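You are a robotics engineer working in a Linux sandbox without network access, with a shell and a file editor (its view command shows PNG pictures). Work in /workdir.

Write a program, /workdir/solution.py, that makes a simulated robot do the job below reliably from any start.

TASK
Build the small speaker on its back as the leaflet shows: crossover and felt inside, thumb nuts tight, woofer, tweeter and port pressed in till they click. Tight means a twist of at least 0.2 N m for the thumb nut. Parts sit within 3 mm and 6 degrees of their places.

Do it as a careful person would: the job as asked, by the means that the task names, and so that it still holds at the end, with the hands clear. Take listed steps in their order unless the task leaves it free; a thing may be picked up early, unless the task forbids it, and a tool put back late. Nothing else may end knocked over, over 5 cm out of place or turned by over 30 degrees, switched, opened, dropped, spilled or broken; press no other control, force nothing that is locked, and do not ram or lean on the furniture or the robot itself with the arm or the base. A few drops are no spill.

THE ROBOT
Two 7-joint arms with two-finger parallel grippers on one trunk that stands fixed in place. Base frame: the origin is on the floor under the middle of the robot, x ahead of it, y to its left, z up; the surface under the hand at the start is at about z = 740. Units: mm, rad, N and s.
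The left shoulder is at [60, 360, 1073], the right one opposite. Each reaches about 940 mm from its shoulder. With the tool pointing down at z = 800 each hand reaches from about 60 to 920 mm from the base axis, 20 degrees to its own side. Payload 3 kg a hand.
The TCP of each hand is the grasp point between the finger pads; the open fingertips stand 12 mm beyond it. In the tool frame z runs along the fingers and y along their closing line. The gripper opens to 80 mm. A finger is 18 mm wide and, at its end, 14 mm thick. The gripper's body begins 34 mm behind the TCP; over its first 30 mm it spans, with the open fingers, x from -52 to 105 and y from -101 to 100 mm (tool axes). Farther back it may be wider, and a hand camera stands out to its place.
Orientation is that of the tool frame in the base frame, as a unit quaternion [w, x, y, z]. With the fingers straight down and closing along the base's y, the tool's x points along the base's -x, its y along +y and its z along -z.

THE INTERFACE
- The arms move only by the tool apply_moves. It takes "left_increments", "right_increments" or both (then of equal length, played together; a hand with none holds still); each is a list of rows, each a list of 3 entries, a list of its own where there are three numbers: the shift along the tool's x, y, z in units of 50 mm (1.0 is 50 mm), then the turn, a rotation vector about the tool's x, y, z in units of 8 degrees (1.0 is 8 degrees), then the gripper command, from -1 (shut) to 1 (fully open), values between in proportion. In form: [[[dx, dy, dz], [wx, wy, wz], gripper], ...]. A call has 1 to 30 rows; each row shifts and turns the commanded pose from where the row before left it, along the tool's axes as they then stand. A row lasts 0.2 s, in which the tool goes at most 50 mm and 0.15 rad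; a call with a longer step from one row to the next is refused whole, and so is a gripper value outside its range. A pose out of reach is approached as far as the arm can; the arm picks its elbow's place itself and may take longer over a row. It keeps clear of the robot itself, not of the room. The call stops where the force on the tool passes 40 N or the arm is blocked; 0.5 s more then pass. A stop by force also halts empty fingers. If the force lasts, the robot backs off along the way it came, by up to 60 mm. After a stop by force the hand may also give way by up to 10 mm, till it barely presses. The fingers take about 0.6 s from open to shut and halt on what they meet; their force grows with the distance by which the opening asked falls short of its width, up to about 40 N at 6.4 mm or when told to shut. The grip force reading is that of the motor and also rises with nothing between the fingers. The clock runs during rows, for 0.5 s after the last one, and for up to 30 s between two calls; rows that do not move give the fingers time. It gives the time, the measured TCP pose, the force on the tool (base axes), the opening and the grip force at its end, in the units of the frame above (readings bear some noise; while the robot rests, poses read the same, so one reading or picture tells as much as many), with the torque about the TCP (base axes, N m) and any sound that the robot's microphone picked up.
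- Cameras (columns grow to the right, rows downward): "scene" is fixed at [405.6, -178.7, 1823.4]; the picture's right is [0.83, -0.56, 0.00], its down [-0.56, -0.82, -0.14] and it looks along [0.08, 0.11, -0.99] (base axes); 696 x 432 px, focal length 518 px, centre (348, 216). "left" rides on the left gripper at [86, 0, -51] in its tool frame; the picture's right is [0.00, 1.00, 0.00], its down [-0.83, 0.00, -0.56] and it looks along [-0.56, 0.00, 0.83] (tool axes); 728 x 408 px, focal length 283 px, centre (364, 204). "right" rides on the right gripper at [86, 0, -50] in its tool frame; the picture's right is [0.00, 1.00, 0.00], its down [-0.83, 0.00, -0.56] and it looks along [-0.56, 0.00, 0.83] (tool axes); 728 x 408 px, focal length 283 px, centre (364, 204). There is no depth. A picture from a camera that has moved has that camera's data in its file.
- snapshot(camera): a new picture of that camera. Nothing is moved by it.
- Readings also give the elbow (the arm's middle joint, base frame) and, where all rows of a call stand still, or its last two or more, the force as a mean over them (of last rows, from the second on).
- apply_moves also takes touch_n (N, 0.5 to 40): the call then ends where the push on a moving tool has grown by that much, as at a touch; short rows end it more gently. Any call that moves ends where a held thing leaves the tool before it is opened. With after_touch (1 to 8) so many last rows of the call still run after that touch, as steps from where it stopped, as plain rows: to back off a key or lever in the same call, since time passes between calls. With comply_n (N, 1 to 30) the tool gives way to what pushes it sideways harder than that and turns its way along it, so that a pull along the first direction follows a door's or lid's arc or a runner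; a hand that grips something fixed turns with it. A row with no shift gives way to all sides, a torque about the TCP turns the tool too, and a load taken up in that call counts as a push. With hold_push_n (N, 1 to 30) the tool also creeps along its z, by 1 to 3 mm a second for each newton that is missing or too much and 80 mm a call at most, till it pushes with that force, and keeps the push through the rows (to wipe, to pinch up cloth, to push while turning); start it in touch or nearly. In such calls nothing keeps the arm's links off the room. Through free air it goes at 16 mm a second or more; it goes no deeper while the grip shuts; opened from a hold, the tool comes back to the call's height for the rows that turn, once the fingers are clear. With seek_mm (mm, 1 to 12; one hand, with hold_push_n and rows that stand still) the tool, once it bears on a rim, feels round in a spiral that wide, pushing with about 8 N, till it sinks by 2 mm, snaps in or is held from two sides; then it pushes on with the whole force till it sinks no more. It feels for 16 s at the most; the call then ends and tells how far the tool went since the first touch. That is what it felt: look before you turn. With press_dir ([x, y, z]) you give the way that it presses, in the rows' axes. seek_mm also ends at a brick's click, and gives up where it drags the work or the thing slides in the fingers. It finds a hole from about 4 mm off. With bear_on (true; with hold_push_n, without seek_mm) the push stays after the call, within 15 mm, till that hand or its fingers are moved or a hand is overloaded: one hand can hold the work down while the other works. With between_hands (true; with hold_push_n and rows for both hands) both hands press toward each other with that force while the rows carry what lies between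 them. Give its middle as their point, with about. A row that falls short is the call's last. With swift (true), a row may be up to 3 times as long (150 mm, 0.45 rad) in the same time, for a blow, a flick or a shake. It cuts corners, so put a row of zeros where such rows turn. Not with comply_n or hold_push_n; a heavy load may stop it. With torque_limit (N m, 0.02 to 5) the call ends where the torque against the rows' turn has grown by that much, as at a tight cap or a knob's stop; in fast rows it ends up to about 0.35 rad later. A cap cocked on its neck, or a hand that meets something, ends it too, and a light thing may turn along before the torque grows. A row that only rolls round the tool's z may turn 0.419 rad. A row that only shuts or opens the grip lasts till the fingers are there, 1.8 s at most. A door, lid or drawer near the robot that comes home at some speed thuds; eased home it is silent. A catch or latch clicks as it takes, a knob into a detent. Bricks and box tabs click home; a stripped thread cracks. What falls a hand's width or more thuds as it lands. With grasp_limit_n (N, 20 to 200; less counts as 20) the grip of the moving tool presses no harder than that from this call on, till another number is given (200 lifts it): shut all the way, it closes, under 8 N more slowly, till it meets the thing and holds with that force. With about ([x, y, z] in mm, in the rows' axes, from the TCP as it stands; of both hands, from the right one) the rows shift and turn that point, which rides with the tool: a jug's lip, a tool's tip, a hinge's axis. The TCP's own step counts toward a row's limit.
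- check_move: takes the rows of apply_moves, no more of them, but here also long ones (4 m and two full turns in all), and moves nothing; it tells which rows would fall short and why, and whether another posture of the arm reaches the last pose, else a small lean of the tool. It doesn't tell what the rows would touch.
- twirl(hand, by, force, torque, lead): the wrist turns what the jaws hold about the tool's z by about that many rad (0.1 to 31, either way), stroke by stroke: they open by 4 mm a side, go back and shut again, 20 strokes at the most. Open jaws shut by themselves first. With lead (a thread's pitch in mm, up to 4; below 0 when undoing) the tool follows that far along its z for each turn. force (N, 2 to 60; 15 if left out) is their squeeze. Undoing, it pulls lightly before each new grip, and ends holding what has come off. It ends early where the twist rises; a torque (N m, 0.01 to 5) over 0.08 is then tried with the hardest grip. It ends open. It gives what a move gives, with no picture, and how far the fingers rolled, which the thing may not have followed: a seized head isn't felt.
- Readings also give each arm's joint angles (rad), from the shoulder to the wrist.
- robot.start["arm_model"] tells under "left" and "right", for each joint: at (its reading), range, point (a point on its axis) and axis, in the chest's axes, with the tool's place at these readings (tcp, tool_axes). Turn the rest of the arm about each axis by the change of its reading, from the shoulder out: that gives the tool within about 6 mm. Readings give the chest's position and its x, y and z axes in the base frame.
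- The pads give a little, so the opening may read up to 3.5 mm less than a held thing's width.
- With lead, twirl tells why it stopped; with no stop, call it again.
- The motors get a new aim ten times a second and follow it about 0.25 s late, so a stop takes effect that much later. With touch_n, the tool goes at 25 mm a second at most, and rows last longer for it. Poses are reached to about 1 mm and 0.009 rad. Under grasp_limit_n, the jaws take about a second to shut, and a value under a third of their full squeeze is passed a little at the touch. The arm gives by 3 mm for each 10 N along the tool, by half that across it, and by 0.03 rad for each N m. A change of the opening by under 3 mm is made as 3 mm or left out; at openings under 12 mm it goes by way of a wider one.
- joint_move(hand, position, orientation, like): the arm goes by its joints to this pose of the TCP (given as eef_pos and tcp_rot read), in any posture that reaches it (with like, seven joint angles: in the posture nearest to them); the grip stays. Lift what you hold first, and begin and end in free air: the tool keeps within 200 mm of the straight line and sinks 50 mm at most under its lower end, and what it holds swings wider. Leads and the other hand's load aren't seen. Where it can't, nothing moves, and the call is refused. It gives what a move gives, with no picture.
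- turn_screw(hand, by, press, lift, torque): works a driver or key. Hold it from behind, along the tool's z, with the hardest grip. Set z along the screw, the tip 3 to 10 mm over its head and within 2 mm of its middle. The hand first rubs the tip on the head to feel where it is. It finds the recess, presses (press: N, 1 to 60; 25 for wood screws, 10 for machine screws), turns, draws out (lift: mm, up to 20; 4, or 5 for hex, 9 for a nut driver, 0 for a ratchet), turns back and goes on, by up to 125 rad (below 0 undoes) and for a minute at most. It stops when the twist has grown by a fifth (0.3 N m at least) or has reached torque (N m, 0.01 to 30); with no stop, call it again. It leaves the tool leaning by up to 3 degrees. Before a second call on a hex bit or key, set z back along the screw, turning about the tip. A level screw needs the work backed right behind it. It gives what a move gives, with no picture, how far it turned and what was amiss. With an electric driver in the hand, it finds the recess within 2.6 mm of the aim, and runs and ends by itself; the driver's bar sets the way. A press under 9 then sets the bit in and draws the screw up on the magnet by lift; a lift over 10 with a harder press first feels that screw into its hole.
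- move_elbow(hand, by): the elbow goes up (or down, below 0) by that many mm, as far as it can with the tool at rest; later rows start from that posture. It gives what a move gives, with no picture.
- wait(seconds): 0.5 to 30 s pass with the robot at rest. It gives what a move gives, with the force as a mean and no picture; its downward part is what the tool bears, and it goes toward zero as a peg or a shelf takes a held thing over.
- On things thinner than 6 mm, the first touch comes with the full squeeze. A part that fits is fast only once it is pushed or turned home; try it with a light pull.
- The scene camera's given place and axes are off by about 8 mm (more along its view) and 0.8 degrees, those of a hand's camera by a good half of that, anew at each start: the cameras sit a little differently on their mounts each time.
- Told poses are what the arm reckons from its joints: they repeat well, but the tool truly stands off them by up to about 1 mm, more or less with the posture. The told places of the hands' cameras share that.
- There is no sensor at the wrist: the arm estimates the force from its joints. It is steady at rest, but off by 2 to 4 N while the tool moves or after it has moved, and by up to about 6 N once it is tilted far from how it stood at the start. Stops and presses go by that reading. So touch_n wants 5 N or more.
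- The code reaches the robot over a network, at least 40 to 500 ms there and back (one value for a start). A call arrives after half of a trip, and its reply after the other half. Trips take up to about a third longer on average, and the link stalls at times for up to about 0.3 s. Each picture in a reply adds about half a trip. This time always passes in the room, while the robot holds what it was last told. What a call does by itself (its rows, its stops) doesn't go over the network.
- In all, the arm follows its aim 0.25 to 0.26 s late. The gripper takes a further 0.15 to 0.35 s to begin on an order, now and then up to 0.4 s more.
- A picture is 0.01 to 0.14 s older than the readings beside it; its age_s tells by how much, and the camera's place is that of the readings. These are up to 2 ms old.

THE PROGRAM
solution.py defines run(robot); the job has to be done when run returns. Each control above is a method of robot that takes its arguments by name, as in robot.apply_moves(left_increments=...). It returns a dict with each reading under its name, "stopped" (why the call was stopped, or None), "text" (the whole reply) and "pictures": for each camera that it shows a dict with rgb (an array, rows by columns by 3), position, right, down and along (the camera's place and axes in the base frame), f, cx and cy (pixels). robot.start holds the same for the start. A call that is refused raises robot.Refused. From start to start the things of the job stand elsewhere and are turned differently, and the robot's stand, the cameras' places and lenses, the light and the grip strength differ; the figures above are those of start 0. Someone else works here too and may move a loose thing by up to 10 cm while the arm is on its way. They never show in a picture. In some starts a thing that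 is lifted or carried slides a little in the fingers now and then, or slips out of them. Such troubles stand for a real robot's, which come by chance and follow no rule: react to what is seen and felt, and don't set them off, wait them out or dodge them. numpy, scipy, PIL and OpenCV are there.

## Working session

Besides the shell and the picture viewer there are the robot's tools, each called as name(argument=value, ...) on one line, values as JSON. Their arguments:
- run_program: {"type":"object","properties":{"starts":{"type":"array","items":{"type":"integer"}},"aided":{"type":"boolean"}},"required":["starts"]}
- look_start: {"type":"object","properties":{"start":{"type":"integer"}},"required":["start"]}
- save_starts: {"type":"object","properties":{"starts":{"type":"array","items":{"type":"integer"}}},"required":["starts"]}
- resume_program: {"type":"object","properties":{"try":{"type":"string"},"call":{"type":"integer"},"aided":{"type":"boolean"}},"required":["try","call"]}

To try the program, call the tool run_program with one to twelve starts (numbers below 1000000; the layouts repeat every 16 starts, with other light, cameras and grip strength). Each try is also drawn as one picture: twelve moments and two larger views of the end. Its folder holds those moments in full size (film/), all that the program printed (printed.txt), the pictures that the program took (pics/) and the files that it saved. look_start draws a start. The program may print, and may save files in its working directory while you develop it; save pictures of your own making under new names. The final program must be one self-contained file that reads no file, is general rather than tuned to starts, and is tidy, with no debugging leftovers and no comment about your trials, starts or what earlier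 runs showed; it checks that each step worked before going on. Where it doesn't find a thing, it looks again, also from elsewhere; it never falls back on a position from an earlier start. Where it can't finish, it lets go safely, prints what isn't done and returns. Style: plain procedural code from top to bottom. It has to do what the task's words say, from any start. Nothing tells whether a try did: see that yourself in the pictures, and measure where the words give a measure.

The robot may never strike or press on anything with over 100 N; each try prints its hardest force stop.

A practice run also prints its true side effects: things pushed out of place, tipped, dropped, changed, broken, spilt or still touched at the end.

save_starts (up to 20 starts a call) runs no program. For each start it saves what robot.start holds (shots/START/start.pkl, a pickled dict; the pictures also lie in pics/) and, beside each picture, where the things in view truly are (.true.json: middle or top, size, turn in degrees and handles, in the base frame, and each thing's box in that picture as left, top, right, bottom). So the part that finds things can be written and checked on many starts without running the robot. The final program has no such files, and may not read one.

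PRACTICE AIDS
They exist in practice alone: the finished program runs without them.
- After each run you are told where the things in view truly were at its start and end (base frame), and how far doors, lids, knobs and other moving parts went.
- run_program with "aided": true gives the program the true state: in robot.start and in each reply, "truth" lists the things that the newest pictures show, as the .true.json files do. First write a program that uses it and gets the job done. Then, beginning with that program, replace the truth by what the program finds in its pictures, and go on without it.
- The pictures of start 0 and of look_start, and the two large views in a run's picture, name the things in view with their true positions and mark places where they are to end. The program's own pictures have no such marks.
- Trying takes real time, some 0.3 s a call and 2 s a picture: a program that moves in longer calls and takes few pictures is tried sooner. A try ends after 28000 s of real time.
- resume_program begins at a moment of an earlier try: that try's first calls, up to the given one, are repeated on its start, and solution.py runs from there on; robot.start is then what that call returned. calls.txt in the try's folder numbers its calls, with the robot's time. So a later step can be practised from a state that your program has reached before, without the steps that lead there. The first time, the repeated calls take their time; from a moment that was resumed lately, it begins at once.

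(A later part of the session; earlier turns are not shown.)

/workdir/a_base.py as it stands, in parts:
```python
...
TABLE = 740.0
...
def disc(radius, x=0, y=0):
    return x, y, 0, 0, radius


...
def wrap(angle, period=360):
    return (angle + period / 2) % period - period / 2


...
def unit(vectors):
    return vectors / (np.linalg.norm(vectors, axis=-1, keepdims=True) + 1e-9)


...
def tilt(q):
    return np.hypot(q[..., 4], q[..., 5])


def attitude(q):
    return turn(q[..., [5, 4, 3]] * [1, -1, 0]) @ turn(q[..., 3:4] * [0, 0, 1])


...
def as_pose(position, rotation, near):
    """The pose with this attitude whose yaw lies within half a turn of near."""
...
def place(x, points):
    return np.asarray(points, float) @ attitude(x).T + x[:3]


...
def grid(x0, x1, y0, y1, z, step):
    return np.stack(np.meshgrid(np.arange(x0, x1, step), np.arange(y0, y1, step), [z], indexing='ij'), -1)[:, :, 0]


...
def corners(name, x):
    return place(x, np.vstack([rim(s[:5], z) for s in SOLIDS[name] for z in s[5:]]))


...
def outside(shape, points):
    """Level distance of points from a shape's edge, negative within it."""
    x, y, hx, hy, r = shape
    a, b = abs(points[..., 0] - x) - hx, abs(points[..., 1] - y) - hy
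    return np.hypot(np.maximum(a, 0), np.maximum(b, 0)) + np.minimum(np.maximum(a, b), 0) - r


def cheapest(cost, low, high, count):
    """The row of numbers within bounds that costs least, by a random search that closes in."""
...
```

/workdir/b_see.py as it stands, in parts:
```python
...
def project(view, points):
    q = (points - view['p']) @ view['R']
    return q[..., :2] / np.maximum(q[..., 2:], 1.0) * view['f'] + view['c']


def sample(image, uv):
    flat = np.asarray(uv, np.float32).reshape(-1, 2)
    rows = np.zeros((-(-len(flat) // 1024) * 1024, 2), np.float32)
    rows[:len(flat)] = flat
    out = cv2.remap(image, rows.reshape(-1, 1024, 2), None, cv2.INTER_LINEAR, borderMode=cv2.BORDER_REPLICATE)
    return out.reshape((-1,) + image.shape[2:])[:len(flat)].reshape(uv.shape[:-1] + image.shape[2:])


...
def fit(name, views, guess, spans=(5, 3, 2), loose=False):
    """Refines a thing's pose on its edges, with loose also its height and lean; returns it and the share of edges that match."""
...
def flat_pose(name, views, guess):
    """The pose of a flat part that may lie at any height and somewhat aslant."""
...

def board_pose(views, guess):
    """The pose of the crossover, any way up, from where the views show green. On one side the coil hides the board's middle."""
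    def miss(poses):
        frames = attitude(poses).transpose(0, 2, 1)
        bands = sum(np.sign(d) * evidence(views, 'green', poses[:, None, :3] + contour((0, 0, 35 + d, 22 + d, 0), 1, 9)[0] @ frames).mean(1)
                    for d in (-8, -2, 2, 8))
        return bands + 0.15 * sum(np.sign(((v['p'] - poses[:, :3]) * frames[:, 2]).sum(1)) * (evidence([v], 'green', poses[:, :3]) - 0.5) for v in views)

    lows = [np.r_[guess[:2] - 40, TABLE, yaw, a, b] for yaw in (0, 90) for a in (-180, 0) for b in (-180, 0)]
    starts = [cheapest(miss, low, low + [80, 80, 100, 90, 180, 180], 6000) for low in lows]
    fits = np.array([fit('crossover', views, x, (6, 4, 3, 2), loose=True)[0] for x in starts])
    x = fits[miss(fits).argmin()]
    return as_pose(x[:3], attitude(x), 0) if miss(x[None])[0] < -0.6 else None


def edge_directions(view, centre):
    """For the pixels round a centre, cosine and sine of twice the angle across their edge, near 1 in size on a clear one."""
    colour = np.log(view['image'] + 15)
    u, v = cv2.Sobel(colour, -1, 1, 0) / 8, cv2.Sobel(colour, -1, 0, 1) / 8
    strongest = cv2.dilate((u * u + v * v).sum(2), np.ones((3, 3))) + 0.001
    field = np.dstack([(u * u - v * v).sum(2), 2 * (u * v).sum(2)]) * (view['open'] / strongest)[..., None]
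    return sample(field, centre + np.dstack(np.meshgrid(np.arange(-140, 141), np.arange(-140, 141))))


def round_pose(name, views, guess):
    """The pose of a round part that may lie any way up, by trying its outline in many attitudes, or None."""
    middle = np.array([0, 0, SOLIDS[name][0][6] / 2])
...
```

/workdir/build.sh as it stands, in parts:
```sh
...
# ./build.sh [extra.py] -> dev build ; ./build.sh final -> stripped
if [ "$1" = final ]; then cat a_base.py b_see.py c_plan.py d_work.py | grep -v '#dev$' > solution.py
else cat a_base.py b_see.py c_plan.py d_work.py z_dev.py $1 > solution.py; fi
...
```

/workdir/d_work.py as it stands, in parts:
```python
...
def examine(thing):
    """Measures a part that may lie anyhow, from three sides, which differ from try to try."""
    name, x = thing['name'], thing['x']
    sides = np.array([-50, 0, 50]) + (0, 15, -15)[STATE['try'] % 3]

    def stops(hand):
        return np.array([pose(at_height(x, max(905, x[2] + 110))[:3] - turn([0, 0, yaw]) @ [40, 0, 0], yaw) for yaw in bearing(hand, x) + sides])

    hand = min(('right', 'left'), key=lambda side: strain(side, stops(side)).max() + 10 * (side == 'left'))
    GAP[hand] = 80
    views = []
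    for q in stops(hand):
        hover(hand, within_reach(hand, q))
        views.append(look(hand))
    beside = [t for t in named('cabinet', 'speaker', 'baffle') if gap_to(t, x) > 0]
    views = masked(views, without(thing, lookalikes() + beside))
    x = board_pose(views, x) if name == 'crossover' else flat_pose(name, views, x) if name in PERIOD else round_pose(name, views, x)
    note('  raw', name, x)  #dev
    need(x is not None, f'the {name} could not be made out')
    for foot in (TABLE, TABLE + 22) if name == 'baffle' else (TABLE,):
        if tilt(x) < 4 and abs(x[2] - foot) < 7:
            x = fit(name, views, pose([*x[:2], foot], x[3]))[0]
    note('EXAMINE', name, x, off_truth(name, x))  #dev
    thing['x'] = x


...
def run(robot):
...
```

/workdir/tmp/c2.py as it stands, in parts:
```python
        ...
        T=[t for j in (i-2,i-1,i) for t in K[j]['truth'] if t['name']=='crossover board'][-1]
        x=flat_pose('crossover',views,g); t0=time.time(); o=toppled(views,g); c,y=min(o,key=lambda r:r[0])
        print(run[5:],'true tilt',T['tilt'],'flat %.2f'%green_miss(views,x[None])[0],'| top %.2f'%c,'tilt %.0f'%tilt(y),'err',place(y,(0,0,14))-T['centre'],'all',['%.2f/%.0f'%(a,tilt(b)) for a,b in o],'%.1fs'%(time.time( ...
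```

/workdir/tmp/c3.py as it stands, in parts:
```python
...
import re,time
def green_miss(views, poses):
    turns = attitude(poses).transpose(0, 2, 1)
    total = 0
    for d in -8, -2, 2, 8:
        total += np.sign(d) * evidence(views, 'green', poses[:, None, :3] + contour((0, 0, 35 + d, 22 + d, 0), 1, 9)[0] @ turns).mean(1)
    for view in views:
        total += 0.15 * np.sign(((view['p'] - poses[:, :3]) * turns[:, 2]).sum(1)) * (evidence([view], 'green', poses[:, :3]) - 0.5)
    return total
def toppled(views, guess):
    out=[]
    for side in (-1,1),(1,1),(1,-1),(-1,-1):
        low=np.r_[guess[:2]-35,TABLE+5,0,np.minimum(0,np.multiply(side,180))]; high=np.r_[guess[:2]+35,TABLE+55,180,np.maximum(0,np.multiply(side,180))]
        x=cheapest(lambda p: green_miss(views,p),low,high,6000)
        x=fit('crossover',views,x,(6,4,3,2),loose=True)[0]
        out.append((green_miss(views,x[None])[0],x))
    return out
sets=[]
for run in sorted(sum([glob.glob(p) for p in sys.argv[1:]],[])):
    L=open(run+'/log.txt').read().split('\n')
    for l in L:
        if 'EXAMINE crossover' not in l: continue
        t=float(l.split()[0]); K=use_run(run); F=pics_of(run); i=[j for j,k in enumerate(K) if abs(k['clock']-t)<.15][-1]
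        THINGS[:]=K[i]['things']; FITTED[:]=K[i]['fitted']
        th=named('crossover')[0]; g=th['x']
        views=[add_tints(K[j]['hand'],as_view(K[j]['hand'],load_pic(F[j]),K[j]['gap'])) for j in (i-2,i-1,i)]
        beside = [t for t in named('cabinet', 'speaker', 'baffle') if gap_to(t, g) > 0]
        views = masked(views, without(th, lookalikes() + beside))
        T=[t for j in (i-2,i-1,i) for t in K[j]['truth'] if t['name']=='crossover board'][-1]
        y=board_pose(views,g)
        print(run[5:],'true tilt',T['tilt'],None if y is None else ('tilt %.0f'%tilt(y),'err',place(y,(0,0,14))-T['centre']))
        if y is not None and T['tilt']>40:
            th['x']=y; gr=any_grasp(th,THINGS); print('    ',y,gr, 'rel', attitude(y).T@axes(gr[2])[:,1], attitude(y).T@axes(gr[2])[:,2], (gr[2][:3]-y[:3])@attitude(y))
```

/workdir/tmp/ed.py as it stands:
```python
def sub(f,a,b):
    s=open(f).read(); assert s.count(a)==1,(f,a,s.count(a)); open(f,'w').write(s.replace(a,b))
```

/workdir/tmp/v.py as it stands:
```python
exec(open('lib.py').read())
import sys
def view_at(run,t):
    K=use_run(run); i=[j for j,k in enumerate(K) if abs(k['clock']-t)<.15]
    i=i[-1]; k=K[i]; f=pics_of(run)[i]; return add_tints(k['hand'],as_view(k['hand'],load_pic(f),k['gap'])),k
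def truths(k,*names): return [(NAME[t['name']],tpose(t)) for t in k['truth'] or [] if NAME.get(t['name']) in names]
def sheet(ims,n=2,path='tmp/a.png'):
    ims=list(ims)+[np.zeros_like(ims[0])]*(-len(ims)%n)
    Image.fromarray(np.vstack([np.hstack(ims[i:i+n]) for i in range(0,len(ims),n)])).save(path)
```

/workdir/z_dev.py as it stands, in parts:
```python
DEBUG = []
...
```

View /workdir/tmp/a.png

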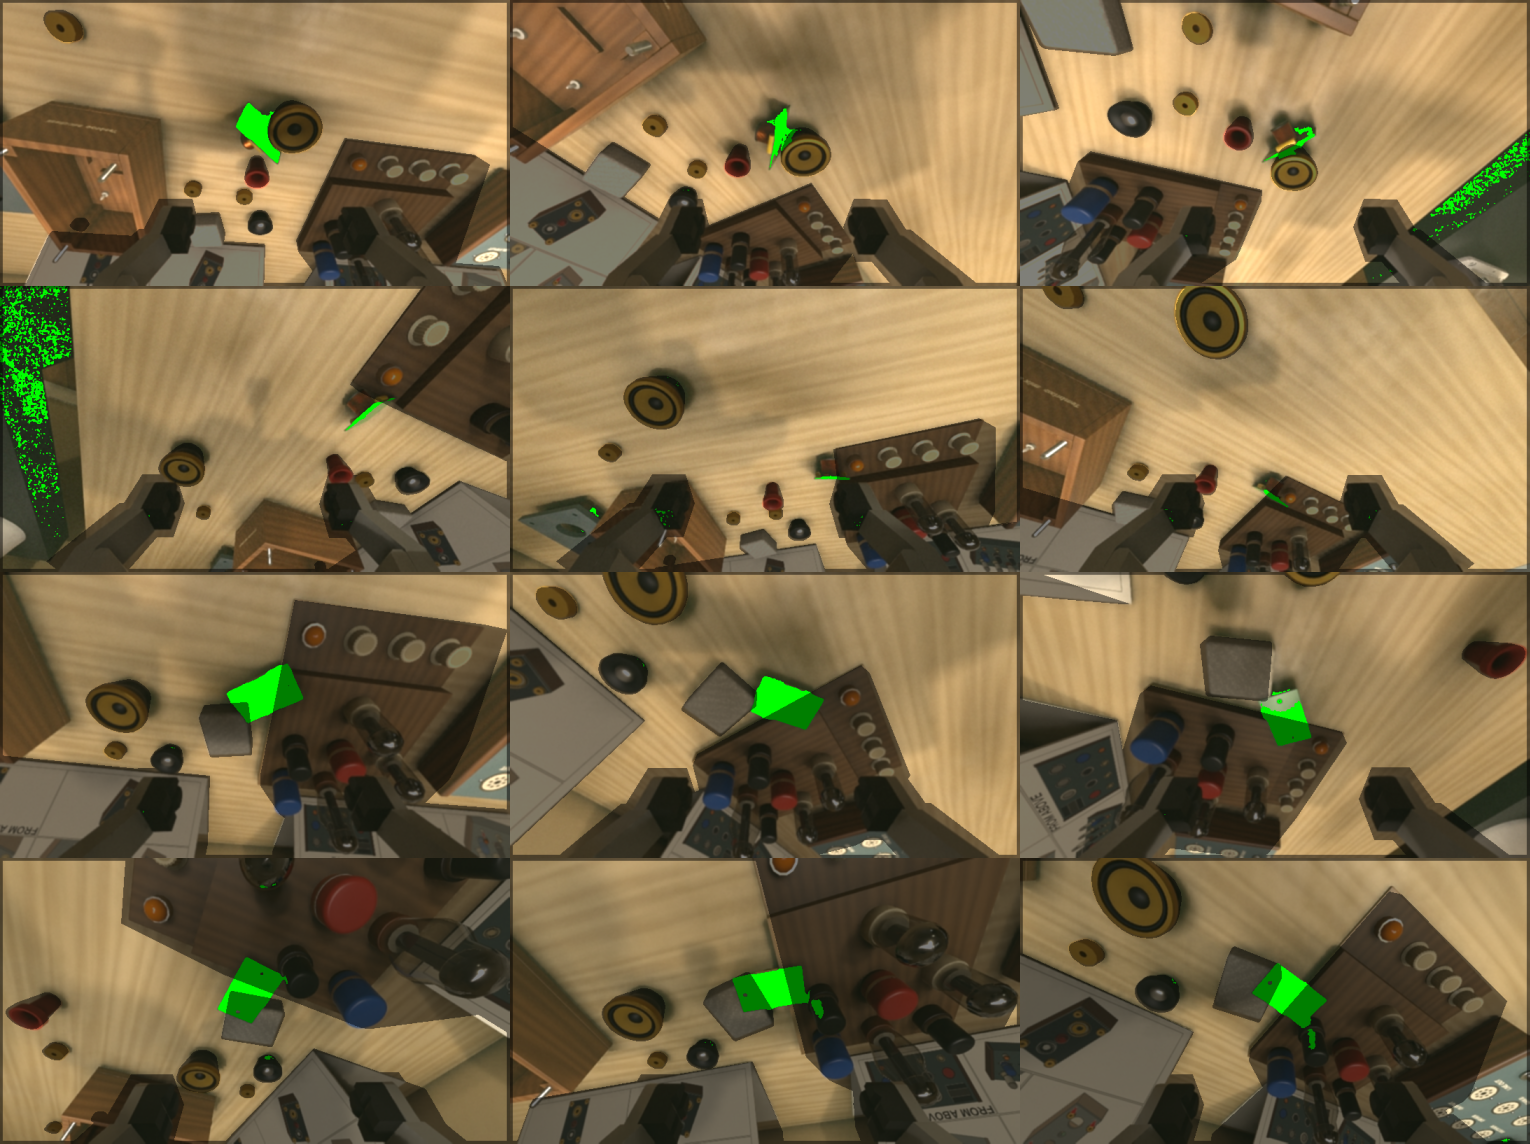

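```bash
cd /workdir && python - <<'EOF'
import sys; sys.path.insert(0,'tmp')
from ed import sub
s=open('b_see.py').read()
a=s.index('def board_pose'); b=s.index('def edge_directions')
s=s[:a]+'''def board_pose(views, guess):
    """The pose of the crossover, any way up, in which its board covers most green and least of anything else, or None."""
    board = grid(-32.5, 35, -20, 22, 1, 5).reshape(-1, 3)
    under_coil = outside(disc(13), board) < 0
    extremes = corners('crossover', np.zeros(6))[:96:3]

    def miss(poses):
        frames = attitude(poses).transpose(0, 2, 1)
        lowest = poses[:, 2] + (extremes @ frames)[..., 2].min(1) - TABLE
        total = np.maximum(-2 - lowest, 0) / 30 + np.maximum(lowest - 3, 0) / 300
        for view in views:
            sight = view['p'] - poses[:, :3]
            area = (unit(sight) * frames[:, 2]).sum(1, keepdims=True) * 200 ** 2 / (sight ** 2).sum(1, keepdims=True)
            green = sample(view['green'] - (1 - view['green']) * view['open'], project(view, poses[:, None, :3] + board @ frames))
            total -= (green * np.where(under_coil, -area, abs(area))).mean(1)
        return total

    lows = [np.r_[guess[:2] - 40, TABLE, yaw, a, b] for yaw in (0, 90) for a in (-180, 0) for b in (-180, 0)]
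    starts = [cheapest(miss, low, low + [80, 80, 100, 90, 180, 180], 6000) for low in lows]
    fits = np.array([fit('crossover', views, x, (6, 4, 3, 2), loose=True)[0] for x in starts])
    x = fits[miss(fits).argmin()]
    DEBUG[:] = miss(np.array(starts)), miss(fits), np.array(starts)  #dev
    return as_pose(x[:3], attitude(x), 0) if miss(x[None])[0] < -0.15 else None


'''+s[b:]
open('b_see.py','w').write(s)
s=open('tmp/c2.py').read()
a=s.index("        x=flat_pose(")
s=s[:a].replace("if 'EXAMINE crossover' not in l","if 'raw crossover' not in l")+"""        t0=time.time(); y=board_pose(views,g); z=DEBUG[2][DEBUG[0].argmin()]
        print(run[5:],t,'true',T['tilt'],None if y is None else 'tilt %.0f err %s'%(tilt(y),place(y,(0,0,14))-T['centre']),'| raw %.2f %.0f %s'%(DEBUG[0].min(),tilt(z),place(z,(0,0,14))-T['centre']),np.sort(DEBUG[1])[:4],'%.0fs'%(time.time()-t0))
"""
open('tmp/c3.py','w').write(s)
EOF
(timeout 560 python tmp/c3.py 'runs/038*' 'runs/034*' 'runs/037*' > tmp/o1.txt 2>&1 & timeout 560 python tmp/c3.py 'runs/040*' > tmp/o2.txt 2>&1; wait); cat tmp/o1.txt tmp/o2.txt | sed 's/  */ /g; s/_start/ /'
```

```text
034 34 103.0 true 0 tilt 1 err [-0.09 1.14 -0.39] | raw -0.34 6 [0.15 1.39 1.65] [-0.42 -0.42 -0.26 -0.1 ] 4s
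034 34 174.2 true 0 tilt 1 err [ 0.07 0.85 -0.35] | raw -0.30 67 [-25.08 4.87 10.88] [-0.39 -0.3 -0.09 -0.05] 4s
034 38 227.9 true 20 tilt 19 err [ 0.83 -1.16 -0.25] | raw -0.57 20 [ 0.46 -0.09 -0.16] [-0.53 -0.53 -0.53 -0.53] 4s
034 38 272.6 true 0 tilt 68 err [-19.5 11.27 12.08] | raw -0.26 71 [-18.33 8.94 10.39] [-0.23 -0.12 0.04 0.06] 6s
034 40 150.5 true 138 tilt 139 err [-0.26 0.91 -0.49] | raw -2.34 142 [0.11 1.12 0.81] [-2.3 -2.3 -2.3 -2.3] 5s
034 40 258.6 true 138 tilt 139 err [-0.23 0.91 -0.56] | raw -2.32 141 [0.34 0.96 1.5 ] [-2.29 -2.29 -2.29 -2.29] 5s
034 40 359.2 true 138 tilt 139 err [-0.33 0.7 -0.43] | raw -2.33 139 [-0.84 2.06 1.77] [-2.3 -2.3 -2.3 -2.3] 6s
034 42 155.8 true 0 tilt 1 err [ 0.22 -0.53 0.16] | raw -0.70 6 [ 2.03 -0.71 2.72] [-0.61 -0.61 -0.61 -0.61] 5s
034 42 271.9 true 0 tilt 0 err [ 0.39 -0.39 0.57] | raw -0.73 6 [ 1.91 -1.43 2.21] [-0.69 -0.69 -0.69 -0.69] 6s
034 42 385.4 true 18 tilt 67 err [-9.29 2.03 -1.43] | raw -0.27 69 [-8.37 3.87 -1.17] [-0.27 -0.21 -0.09 -0.06] 5s
034 42 428.3 true 0 tilt 0 err [0.59 0.4 0.57] | raw -0.67 0 [ 0.41 2.14 -0. ] [-0.59 -0.59 -0.59 -0.35] 6s
034 47 167.8 true 95 tilt 98 err [-0.55 0.1 -0.11] | raw -1.21 97 [ 2.05 1.83 -2.25] [-1.09 -1.09 -1.09 -0.83] 5s
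034 47 270.4 true 111 tilt 114 err [-0.75 0.53 -0.17] | raw -1.71 112 [-0.26 -0.15 -0.09] [-1.67 -1.67 -1.67 -1.27] 5s
034 47 377.9 true 111 tilt 114 err [-0.87 0.73 0.72] | raw -1.70 115 [ 0.28 1.53 -0.87] [-1.66 -1.66 -1.66 -1.66] 5s
037 114 112.0 true 0 tilt 0 err [-0.07 0.89 1.26] | raw -0.67 2 [-0.5 0.91 1.96] [-0.69 -0.69 -0.69 -0.69] 5s
037 114 183.6 true 0 tilt 0 err [0.33 0.49 1.22] | raw -0.33 67 [-24.5 3.72 14.55] [-0.52 -0.26 -0.26 -0.25] 6s
037 123 151.4 true 0 tilt 1 err [-0.35 -0.04 -0.61] | raw -0.73 1 [-0.82 -0.87 0.7 ] [-0.7 -0.7 -0.2 -0.05] 5s
038 127 202.4 true 0 tilt 0 err [ 0.28 -0.21 0.23] | raw -0.86 3 [ 0.69 0.13 -0.02] [-0.81 -0.81 -0.47 0.03] 6s
038 128 138.0 true 0 tilt 1 err [ 0.63 0. -0.93] | raw -0.82 2 [-0.99 0.65 1.14] [-0.82 -0.82 -0.82 -0.82] 5s
038 129 112.8 true 0 tilt 1 err [ 0.59 1.08 -1.88] | raw -0.69 1 [-1.67 0.88 -0. ] [-0.76 -0.76 -0.74 -0.72] 6s
038 131 255.2 true 0 tilt 0 err [ 0.14 1.18 -2.07] | raw -0.46 2 [-0.88 2.55 0.2 ] [-0.53 -0.09 -0.05 0. ] 5s
038 131 413.1 true 111 tilt 114 err [-0.57 1.36 -1.35] | raw -0.86 114 [-0.45 0.87 -1.5 ] [-0.89 -0.89 -0.55 -0.38] 4s
038 131 523.5 true 111 tilt 114 err [ 0.3 1.63 -0.93] | raw -0.53 112 [0.53 1.25 0.8 ] [-0.55 -0.55 -0.38 -0.2 ] 4s
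038 131 608.4 true 111 tilt 114 err [-0.61 1.34 -0.87] | raw -0.96 111 [-1.12 1.07 2.02] [-1. -1. -1. -0.76] 5s
038 131 708.0 true 0 tilt 0 err [-0.23 1.23 -1.17] | raw -0.57 15 [ 2.64 -1.78 2.51] [-0.71 -0.71 -0.71 -0.71] 5s
038 131 815.8 true 0 tilt 0 err [ 0.04 0.76 -1.65] | raw -0.85 3 [-2.39 0.85 1. ] [-0.83 -0.83 -0.83 -0.83] 4s
038 133 128.4 true 0 tilt 23 err [ 2.63 -5.56 11.36] | raw -0.30 28 [ 0.55 -5.79 14.31] [-0.35 -0.18 -0.09 -0.09] 4s
040 130 130.9 true 111 tilt 123 err [-3.82 1.35 3.67] | raw -0.39 112 [-4.17 8.68 7.87] [-0.34 -0.34 -0.33 -0.26] 5s
040 130 243.9 true 111 tilt 113 err [-0.9 0.29 1.7 ] | raw -0.83 106 [-1.51 1.8 3.98] [-0.87 -0.87 -0.87 -0.87] 4s
040 130 329.2 true 111 tilt 113 err [-0.28 -0.37 1.46] | raw -1.16 109 [-1. 0.28 2.7 ] [-1.16 -1.16 -1.16 -1.16] 4s
040 130 419.9 true 111 tilt 112 err [-1.1 -0.75 0.86] | raw -0.23 107 [-8.46 -1.48 9.88] [-0.25 -0.22 -0.16 -0.06] 5s
040 130 543.4 true 0 tilt 0 err [-0.13 0.19 0.81] | raw -0.68 2 [-0.6 0.21 1.43] [-0.66 -0.66 -0.66 -0.66] 5s
040 130 746.4 true 137 None | raw 0.06 120 [-76.74 -53.81 -1.46] [0.11 0.17 0.24 0.3 ] 5s
040 130 847.5 true 137 None | raw 0.05 127 [-73.91 -37.27 1.93] [0.11 0.14 0.15 0.16] 5s
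040 130 947.5 true 137 tilt 139 err [-0.06 0.46 -0.37] | raw -0.42 137 [-2.11 2.8 0.26] [-0.4 -0.4 -0.38 -0.34] 5s
040 130 1033.3 true 0 tilt 0 err [-0.87 0.45 1.18] | raw -0.66 5 [-1.85 1.81 3.95] [-0.73 -0.73 -0.73 -0.73] 5s
040 130 1178.6 true 0 tilt 0 err [0.32 0.54 0.5 ] | raw -0.79 1 [-0.33 0.31 1.28] [-0.76 -0.76 -0.76 -0.76] 5s
040 130 1271.8 true 0 tilt 0 err [-0.14 0.9 0.71] | raw -0.80 1 [-1.63 0.77 2.52] [-0.77 -0.77 -0.77 -0.77] 5s
040 138 134.7 true 178 tilt 178 err [ 0.27 -0.62 2.14] | raw -1.96 172 [ 0.04 -0.17 4.01] [-1.89 -1.89 -1.89 -1.89] 5s
040 138 227.8 true 180 tilt 179 err [-0.01 0.41 0.26] | raw -2.36 186 [ 0.13 0.24 -0.4 ] [-2.32 -2.32 -2.32 -2.32] 4s
040 138 356.4 true 180 tilt 175 err [ 1.22 -1.56 -0.9 ] | raw -2.37 175 [0.76 0.18 0.61] [-2.31 -2.3 -2.29 -2.28] 5s
040 138 430.0 true 180 tilt 178 err [ 0.08 -0.71 0.16] | raw -2.37 174 [0.06 0.76 1.26] [-2.3 -2.3 -2.3 -2.3] 5s
040 138 498.1 true 180 tilt 176 err [ 1.46 -3. -1.95] | raw -2.32 184 [ 0.68 -0.23 -0.53] [-2.22 -2.22 -2.21 -2.2 ] 5s
040 138 686.4 true 180 tilt 180 err [-0.47 -0.56 2.45] | raw -2.18 175 [-0.4 0.07 2.32] [-2.14 -2.14 -2.14 -2.14] 5s
040 138 756.1 true 180 tilt 180 err [-0.4 -0.34 2.12] | raw -2.17 175 [-0.75 0.39 2. ] [-2.13 -2.12 -2.12 -2.12] 4s
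040 138 850.2 true 180 tilt 179 err [-0.19 0.38 2.04] | raw -2.18 175 [-0.39 0.72 1.9 ] [-2.16 -2.16 -2.16 -2.16] 6s
040 138 919.8 true 180 tilt 179 err [0.04 0.39 1.97] | raw -1.92 179 [0.39 0.99 1.11] [-1.91 -1.91 -1.91 -1.91] 4s
040 138 1012.6 true 180 tilt 180 err [0.58 0.01 1.94] | raw -1.53 183 [ 0.55 -0.68 1.27] [-1.51 -1.51 -1.51 -1.51] 4s
040 142 194.3 true 0 tilt 1 err [ 0.47 -0.79 -0.04] | raw -0.83 3 [ 0.17 -0.31 -0.02] [-0.85 -0.85 -0.85 -0.85] 4s
040 142 285.4 true 0 tilt 1 err [ 0.26 -0.04 -0.38] | raw -0.72 1 [-0.82 0.23 0.46] [-0.7 -0.7 -0.04 -0.03] 4s
040 142 395.5 true 0 tilt 1 err [ 0.58 -0.09 -0.17] | raw -0.62 3 [0.57 0.03 0.66] [-0.62 -0.62 -0.11 -0.08] 4s
040 142 528.1 true 0 tilt 1 err [ 0.14 -0.13 -0.17] | raw -0.90 1 [-0.5 -0.59 0.78] [-0.87 -0.87 -0.11 -0.05] 5s
040 142 640.8 true 0 tilt 1 err [-0.04 -0.21 -0.4 ] | raw -0.62 1 [-0.8 -0.17 0.99] [-0.57 -0.57 -0.33 -0.07] 5s
040 142 740.8 true 0 tilt 1 err [-0.35 -0.58 0.01] | raw -0.46 10 [-1.99 0.15 6.05] [-0.59 -0.59 -0.17 -0.05] 6s
```

```bash
cd /workdir && python - <<'EOF'
import sys; sys.path.insert(0,'tmp')
from ed import sub
s=open('b_see.py').read()
a=s.index('def board_pose'); b=s.index('def edge_directions')
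s=s[:a]+'''def green_miss(views, poses):
    """A cost for poses of the crossover: the less, the more green its board covers and the less of anything else."""
    board = grid(-32.5, 35, -20, 22, 1, 5).reshape(-1, 3)
    frames = attitude(poses).transpose(0, 2, 1)
    lowest = poses[:, 2] + (corners('crossover', np.zeros(6))[:96:3] @ frames)[..., 2].min(1) - TABLE
    total = np.maximum(-2 - lowest, 0) / 30 + np.maximum(lowest - 3, 0) / 300
    for view in views:
        sight = view['p'] - poses[:, :3]
        area = (unit(sight) * frames[:, 2]).sum(1, keepdims=True) * 200 ** 2 / (sight ** 2).sum(1, keepdims=True)
        green = sample(view['green'] - (1 - view['green']) * view['open'], project(view, poses[:, None, :3] + board @ frames))
        total -= (green * np.where(outside(disc(13), board) < 0, -area, abs(area))).mean(1)
    return total


def crossover_pose(views, guess):
    """The pose of the crossover, which may have toppled over an edge of its board or onto its coil."""
    def toppled(choices):
        ahead, tip, across = np.radians(choices[..., 3:4]), choices[..., 4:5], choices[..., 5:]
        return np.concatenate([choices[..., :3], choices[..., 3:4] + across, tip * np.cos(ahead), tip * np.sin(ahead)], -1)

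    lows = [np.r_[guess[:2] - 40, TABLE + 10, ahead, 90, across - 20] for ahead in range(0, 360, 90) for across in (0, 90)]
    starts = [toppled(cheapest(lambda c: green_miss(views, toppled(c)), low, low + [80, 80, 50, 90, 90, 40], 3000)) for low in lows]
    options = np.array([flat_pose('crossover', views, guess)] + [fit('crossover', views, x, (6, 4, 3, 2), loose=True)[0] for x in starts])
    DEBUG[:] = green_miss(views, options), options  #dev
    x = options[(green_miss(views, options) + 0.15 * (tilt(options) > 50)).argmin()]
    if tilt(x) < 165:
        return x
    long_side = attitude(x)[:, 0]
    heading = np.degrees(np.arctan2(long_side[1], long_side[0]))
    return toppled(np.r_[x[:3], wrap(heading, 90), 179, heading - wrap(heading, 90)])


'''+s[b:]
open('b_see.py','w').write(s)
sub('d_work.py','board_pose(views, x)','crossover_pose(views, x)')
s=open('tmp/c3.py').read()
a=s.index("        t0=time")
s=s[:a]+"""        t0=time.time(); y=crossover_pose(views,g); i=DEBUG[0][1:].argmin()+1; z=DEBUG[1][DEBUG[0].argmin()]
        print(run[5:],t,'true',T['tilt'],'tilt %.0f err %s'%(tilt(y),place(y,(0,0,14))-T['centre']),'| flat %.2f top %.2f'%(DEBUG[0][0],DEBUG[0][i]),'%.2f'%abs(attitude(y)[:,0]@attitude(z)[:,0]),'%.0fs'%(time.time()-t0))
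"""
open('tmp/c3.py','w').write(s)
EOF
(timeout 560 python tmp/c3.py 'runs/038*' 'runs/034*' 'runs/037*' 'runs/036*' > tmp/o1.txt 2>&1 & timeout 560 python tmp/c3.py 'runs/040*' 'runs/032*' > tmp/o2.txt 2>&1; wait); cat tmp/o1.txt tmp/o2.txt | sed 's/  */ /g; s/_start/ /'
```

```text
034 34 103.0 true 0 tilt 1 err [-0.08 1.14 -0.41] | flat -1.32 top -0.89 1.00 7s
034 34 174.2 true 0 tilt 1 err [ 0.06 0.84 -0.33] | flat -1.26 top -0.78 1.00 7s
034 38 227.9 true 20 tilt 19 err [ 0.84 -1.14 -0.26] | flat -1.39 top -0.94 1.00 9s
034 38 272.6 true 0 tilt 0 err [ 0.72 -1.19 -0.01] | flat -1.21 top -0.97 1.00 10s
034 40 150.5 true 138 tilt 179 err [-8.84 -2.91 -3.93] | flat -1.46 top -1.89 0.85 11s
034 40 258.6 true 138 tilt 139 err [-0.23 0.91 -0.55] | flat -1.44 top -1.87 1.00 10s
034 40 359.2 true 138 tilt 139 err [-0.32 0.7 -0.43] | flat -1.44 top -1.87 1.00 9s
034 42 155.8 true 0 tilt 1 err [ 0.22 -0.55 0.16] | flat -1.27 top -1.12 1.00 9s
034 42 271.9 true 0 tilt 0 err [ 0.38 -0.39 0.58] | flat -1.30 top -1.09 1.00 10s
034 42 385.4 true 18 tilt 18 err [0.36 0.22 0.86] | flat -1.07 top -0.72 1.00 10s
034 42 428.3 true 0 tilt 0 err [0.58 0.41 0.57] | flat -1.39 top -0.97 1.00 8s
034 47 167.8 true 95 tilt 98 err [-0.54 0.08 -0.13] | flat -0.84 top -1.64 1.00 9s
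034 47 270.4 true 111 tilt 114 err [-0.64 0.33 -0.5 ] | flat -0.95 top -1.82 1.00 7s
034 47 377.9 true 111 tilt 114 err [-0.87 0.72 0.72] | flat -0.83 top -1.74 1.00 7s
036 112 160.6 true 0 tilt 0 err [-0.22 0.48 0.11] | flat -1.52 top -1.09 1.00 7s
036 119 128.6 true 0 tilt 0 err [ 0.26 0.69 -1.24] | flat -1.43 top -1.00 1.00 7s
037 114 112.0 true 0 tilt 0 err [-0.07 0.89 1.26] | flat -1.44 top -1.01 1.00 6s
037 114 183.6 true 0 tilt 0 err [0.33 0.49 1.21] | flat -1.37 top -0.93 1.00 7s
037 123 151.4 true 0 tilt 1 err [-0.35 -0.04 -0.63] | flat -1.45 top -0.89 1.00 7s
038 127 202.4 true 0 tilt 0 err [ 0.27 -0.21 0.23] | flat -1.53 top -1.09 1.00 8s
038 128 138.0 true 0 tilt 1 err [ 0.64 -0. -0.94] | flat -1.52 top -1.08 1.00 7s
038 129 112.8 true 0 tilt 1 err [ 0.6 1.08 -1.88] | flat -1.54 top -0.97 1.00 7s
038 131 255.2 true 0 tilt 0 err [ 0.14 1.19 -2.07] | flat -1.49 top -1.05 1.00 7s
038 131 413.1 true 111 tilt 114 err [-0.56 1.36 -1.37] | flat -0.87 top -1.32 1.00 8s
038 131 523.5 true 111 tilt 114 err [ 0.32 1.63 -0.95] | flat -0.79 top -1.28 1.00 9s
038 131 608.4 true 111 tilt 114 err [-0.61 1.34 -0.87] | flat -0.90 top -1.50 1.00 9s
038 131 708.0 true 0 tilt 0 err [-0.23 1.22 -1.16] | flat -1.46 top -1.03 1.00 7s
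038 131 815.8 true 0 tilt 0 err [ 0.05 0.76 -1.65] | flat -1.52 top -1.10 1.00 8s
038 133 128.4 true 0 tilt 0 err [ 0.25 -0.14 1.87] | flat -1.38 top -1.03 1.00 7s
032 53 129.2 true 0 tilt 0 err [-1.56 1.31 -0.47] | flat -1.28 top -0.82 1.00 8s
032 63 143.6 true 0 tilt 1 err [-0.94 0.1 -0.41] | flat -1.28 top -0.84 1.00 9s
032 65 135.8 true 0 tilt 1 err [-1. 0.87 -0.58] | flat -1.26 top -0.77 1.00 8s
032 65 237.9 true 0 tilt 1 err [-1.45 0.72 -0.03] | flat -1.25 top -0.87 1.00 7s
032 71 123.3 true 0 tilt 0 err [-0.17 0.51 0.54] | flat -1.31 top -1.02 1.00 8s
032 71 230.7 true 0 tilt 0 err [0.25 0.75 0.63] | flat -1.24 top -0.78 1.00 7s
040 130 130.9 true 111 tilt 114 err [-0.81 1.09 0.22] | flat -0.72 top -1.04 1.00 9s
040 130 243.9 true 111 tilt 113 err [-1.13 1.1 -0.16] | flat -0.72 top -1.33 1.00 10s
040 130 329.2 true 111 tilt 113 err [-0.3 -0.38 1.48] | flat -0.94 top -1.82 1.00 9s
040 130 419.9 true 111 tilt 114 err [-0.16 -0.27 -1.67] | flat -0.57 top -0.73 1.00 12s
040 130 543.4 true 0 tilt 0 err [-0.13 0.19 0.81] | flat -1.42 top -0.95 1.00 9s
040 130 746.4 true 137 tilt 16 err [-54.62 -23.23 59.54] | flat -0.27 top -0.27 0.38 8s
040 130 847.5 true 137 tilt 13 err [-48.05 -18.78 53.62] | flat -0.16 top -0.27 0.10 8s
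040 130 947.5 true 137 tilt 139 err [-0.07 0.45 -0.38] | flat -0.77 top -1.17 1.00 7s
040 130 1033.3 true 0 tilt 0 err [-0.87 0.45 1.19] | flat -1.51 top -1.06 1.00 7s
040 130 1178.6 true 0 tilt 0 err [0.32 0.54 0.49] | flat -1.52 top -1.08 1.00 7s
040 130 1271.8 true 0 tilt 0 err [-0.14 0.9 0.71] | flat -1.50 top -1.06 1.00 6s
040 138 134.7 true 178 tilt 143 err [ 12.47 -9.37 -10.75] | flat -0.83 top -1.30 1.00 7s
040 138 227.8 true 180 tilt 179 err [-0.33 0.34 0.18] | flat -1.26 top -1.66 1.00 7s
040 138 356.4 true 180 tilt 157 err [ 5.81 -0.86 -14.12] | flat -0.77 top -1.41 1.00 8s
040 138 430.0 true 180 tilt 7 err [ -1.66 -16.87 25.57] | flat -1.12 top -1.26 0.75 7s
040 138 498.1 true 180 tilt 85 err [8.35 9.24 3.73] | flat -1.19 top -1.38 1.00 7s
040 138 686.4 true 180 tilt 179 err [-0.64 -0.71 2.44] | flat -1.56 top -1.99 1.00 8s
040 138 756.1 true 180 tilt 179 err [-0.61 -0.6 2.11] | flat -1.53 top -1.95 1.00 7s
040 138 850.2 true 180 tilt 179 err [-0.54 0.46 2.09] | flat -1.66 top -2.07 1.00 6s
040 138 919.8 true 180 tilt 179 err [-0.32 0.51 1.99] | flat -1.57 top -1.97 1.00 6s
040 138 1012.6 true 180 tilt 179 err [0.29 0.14 1.97] | flat -1.53 top -1.73 1.00 6s
040 142 194.3 true 0 tilt 1 err [ 0.47 -0.79 -0.03] | flat -1.47 top -0.90 1.00 6s
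040 142 285.4 true 0 tilt 1 err [ 0.25 -0.04 -0.37] | flat -1.40 top -1.05 1.00 6s
040 142 395.5 true 0 tilt 1 err [ 0.58 -0.09 -0.17] | flat -1.35 top -1.05 1.00 7s
040 142 528.1 true 0 tilt 1 err [ 0.14 -0.13 -0.17] | flat -1.49 top -1.04 1.00 7s
040 142 640.8 true 0 tilt 1 err [-0.07 -0.23 -0.34] | flat -1.33 top -1.11 1.00 7s
040 142 740.8 true 0 tilt 1 err [-0.35 -0.58 0.01] | flat -1.28 top -0.90 1.00 7s
```

```bash
cd /workdir && ls && ls tmp | head -80 && wc -l a_base.py b_see.py c_plan.py d_work.py z_dev.py tmp/final_038.py && cat build.sh
```

```text
__pycache__
a_base.py
aid.py
b_see.py
ba.py
build.sh
c_plan.py
d_work.py
data.py
det.py
e1.py
e2.py
e3.py
e4.py
e5.py
e6.py
e7.py
e8.py
head.py
lib.py
old
per.py
pics
plan.py
runs
shots
show.py
solution.py
start0
tmp
tools.py
vis.py
z_dev.py
D.pkl
L.sh
a.png
a1.py
a2.py
a3.py
a4.py
a5.py
b.png
b_see_bak.py
c1.py
c2.py
c3.py
c4.py
cal16left.npy
cal16right.npy
cal17left.npy
cal17right.npy
cal18left.npy
cal18right.npy
cal19left.npy
cal19right.npy
cal20left.npy
cal20right.npy
cal21left.npy
cal21right.npy
cal22left.npy
cal22right.npy
cal23left.npy
cal23right.npy
cal24left.npy
cal24right.npy
cal25left.npy
cal25right.npy
cal26left.npy
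cal26right.npy
cal27left.npy
cal27right.npy
cal28left.npy
cal28right.npy
cal29left.npy
cal29right.npy
cal30left.npy
cal30right.npy
cal31left.npy
cal31right.npy
cases.pkl
collect.py
cs.py
d1.py
d2.py
d3.py
d4.py
ds.py
ed.py
ex.py
exams.pkl
exams_027.pkl
exams_028.pkl
exv.py
f1.py
f2.py
felt_rel.py
final_038.py
fitb.py
fitf.py
fk.py
l1.py
l2.py
layouts.pkl
line.py
m0.png
m1.png
m1.py
m2.png
m2.py
nuts.py
nuts2.py
o0.txt
o1.txt
   366 a_base.py
   351 b_see.py
   244 c_plan.py
   584 d_work.py
    60 z_dev.py
  1481 tmp/final_038.py
  3086 total
#!/bin/bash
# ./build.sh [extra.py] -> dev build ; ./build.sh final -> stripped
if [ "$1" = final ]; then cat a_base.py b_see.py c_plan.py d_work.py | grep -v '#dev$' > solution.py
else cat a_base.py b_see.py c_plan.py d_work.py z_dev.py $1 > solution.py; fi
python -m pyflakes solution.py 2>/dev/null || python -m py_compile solution.py; wc -l solution.py
```

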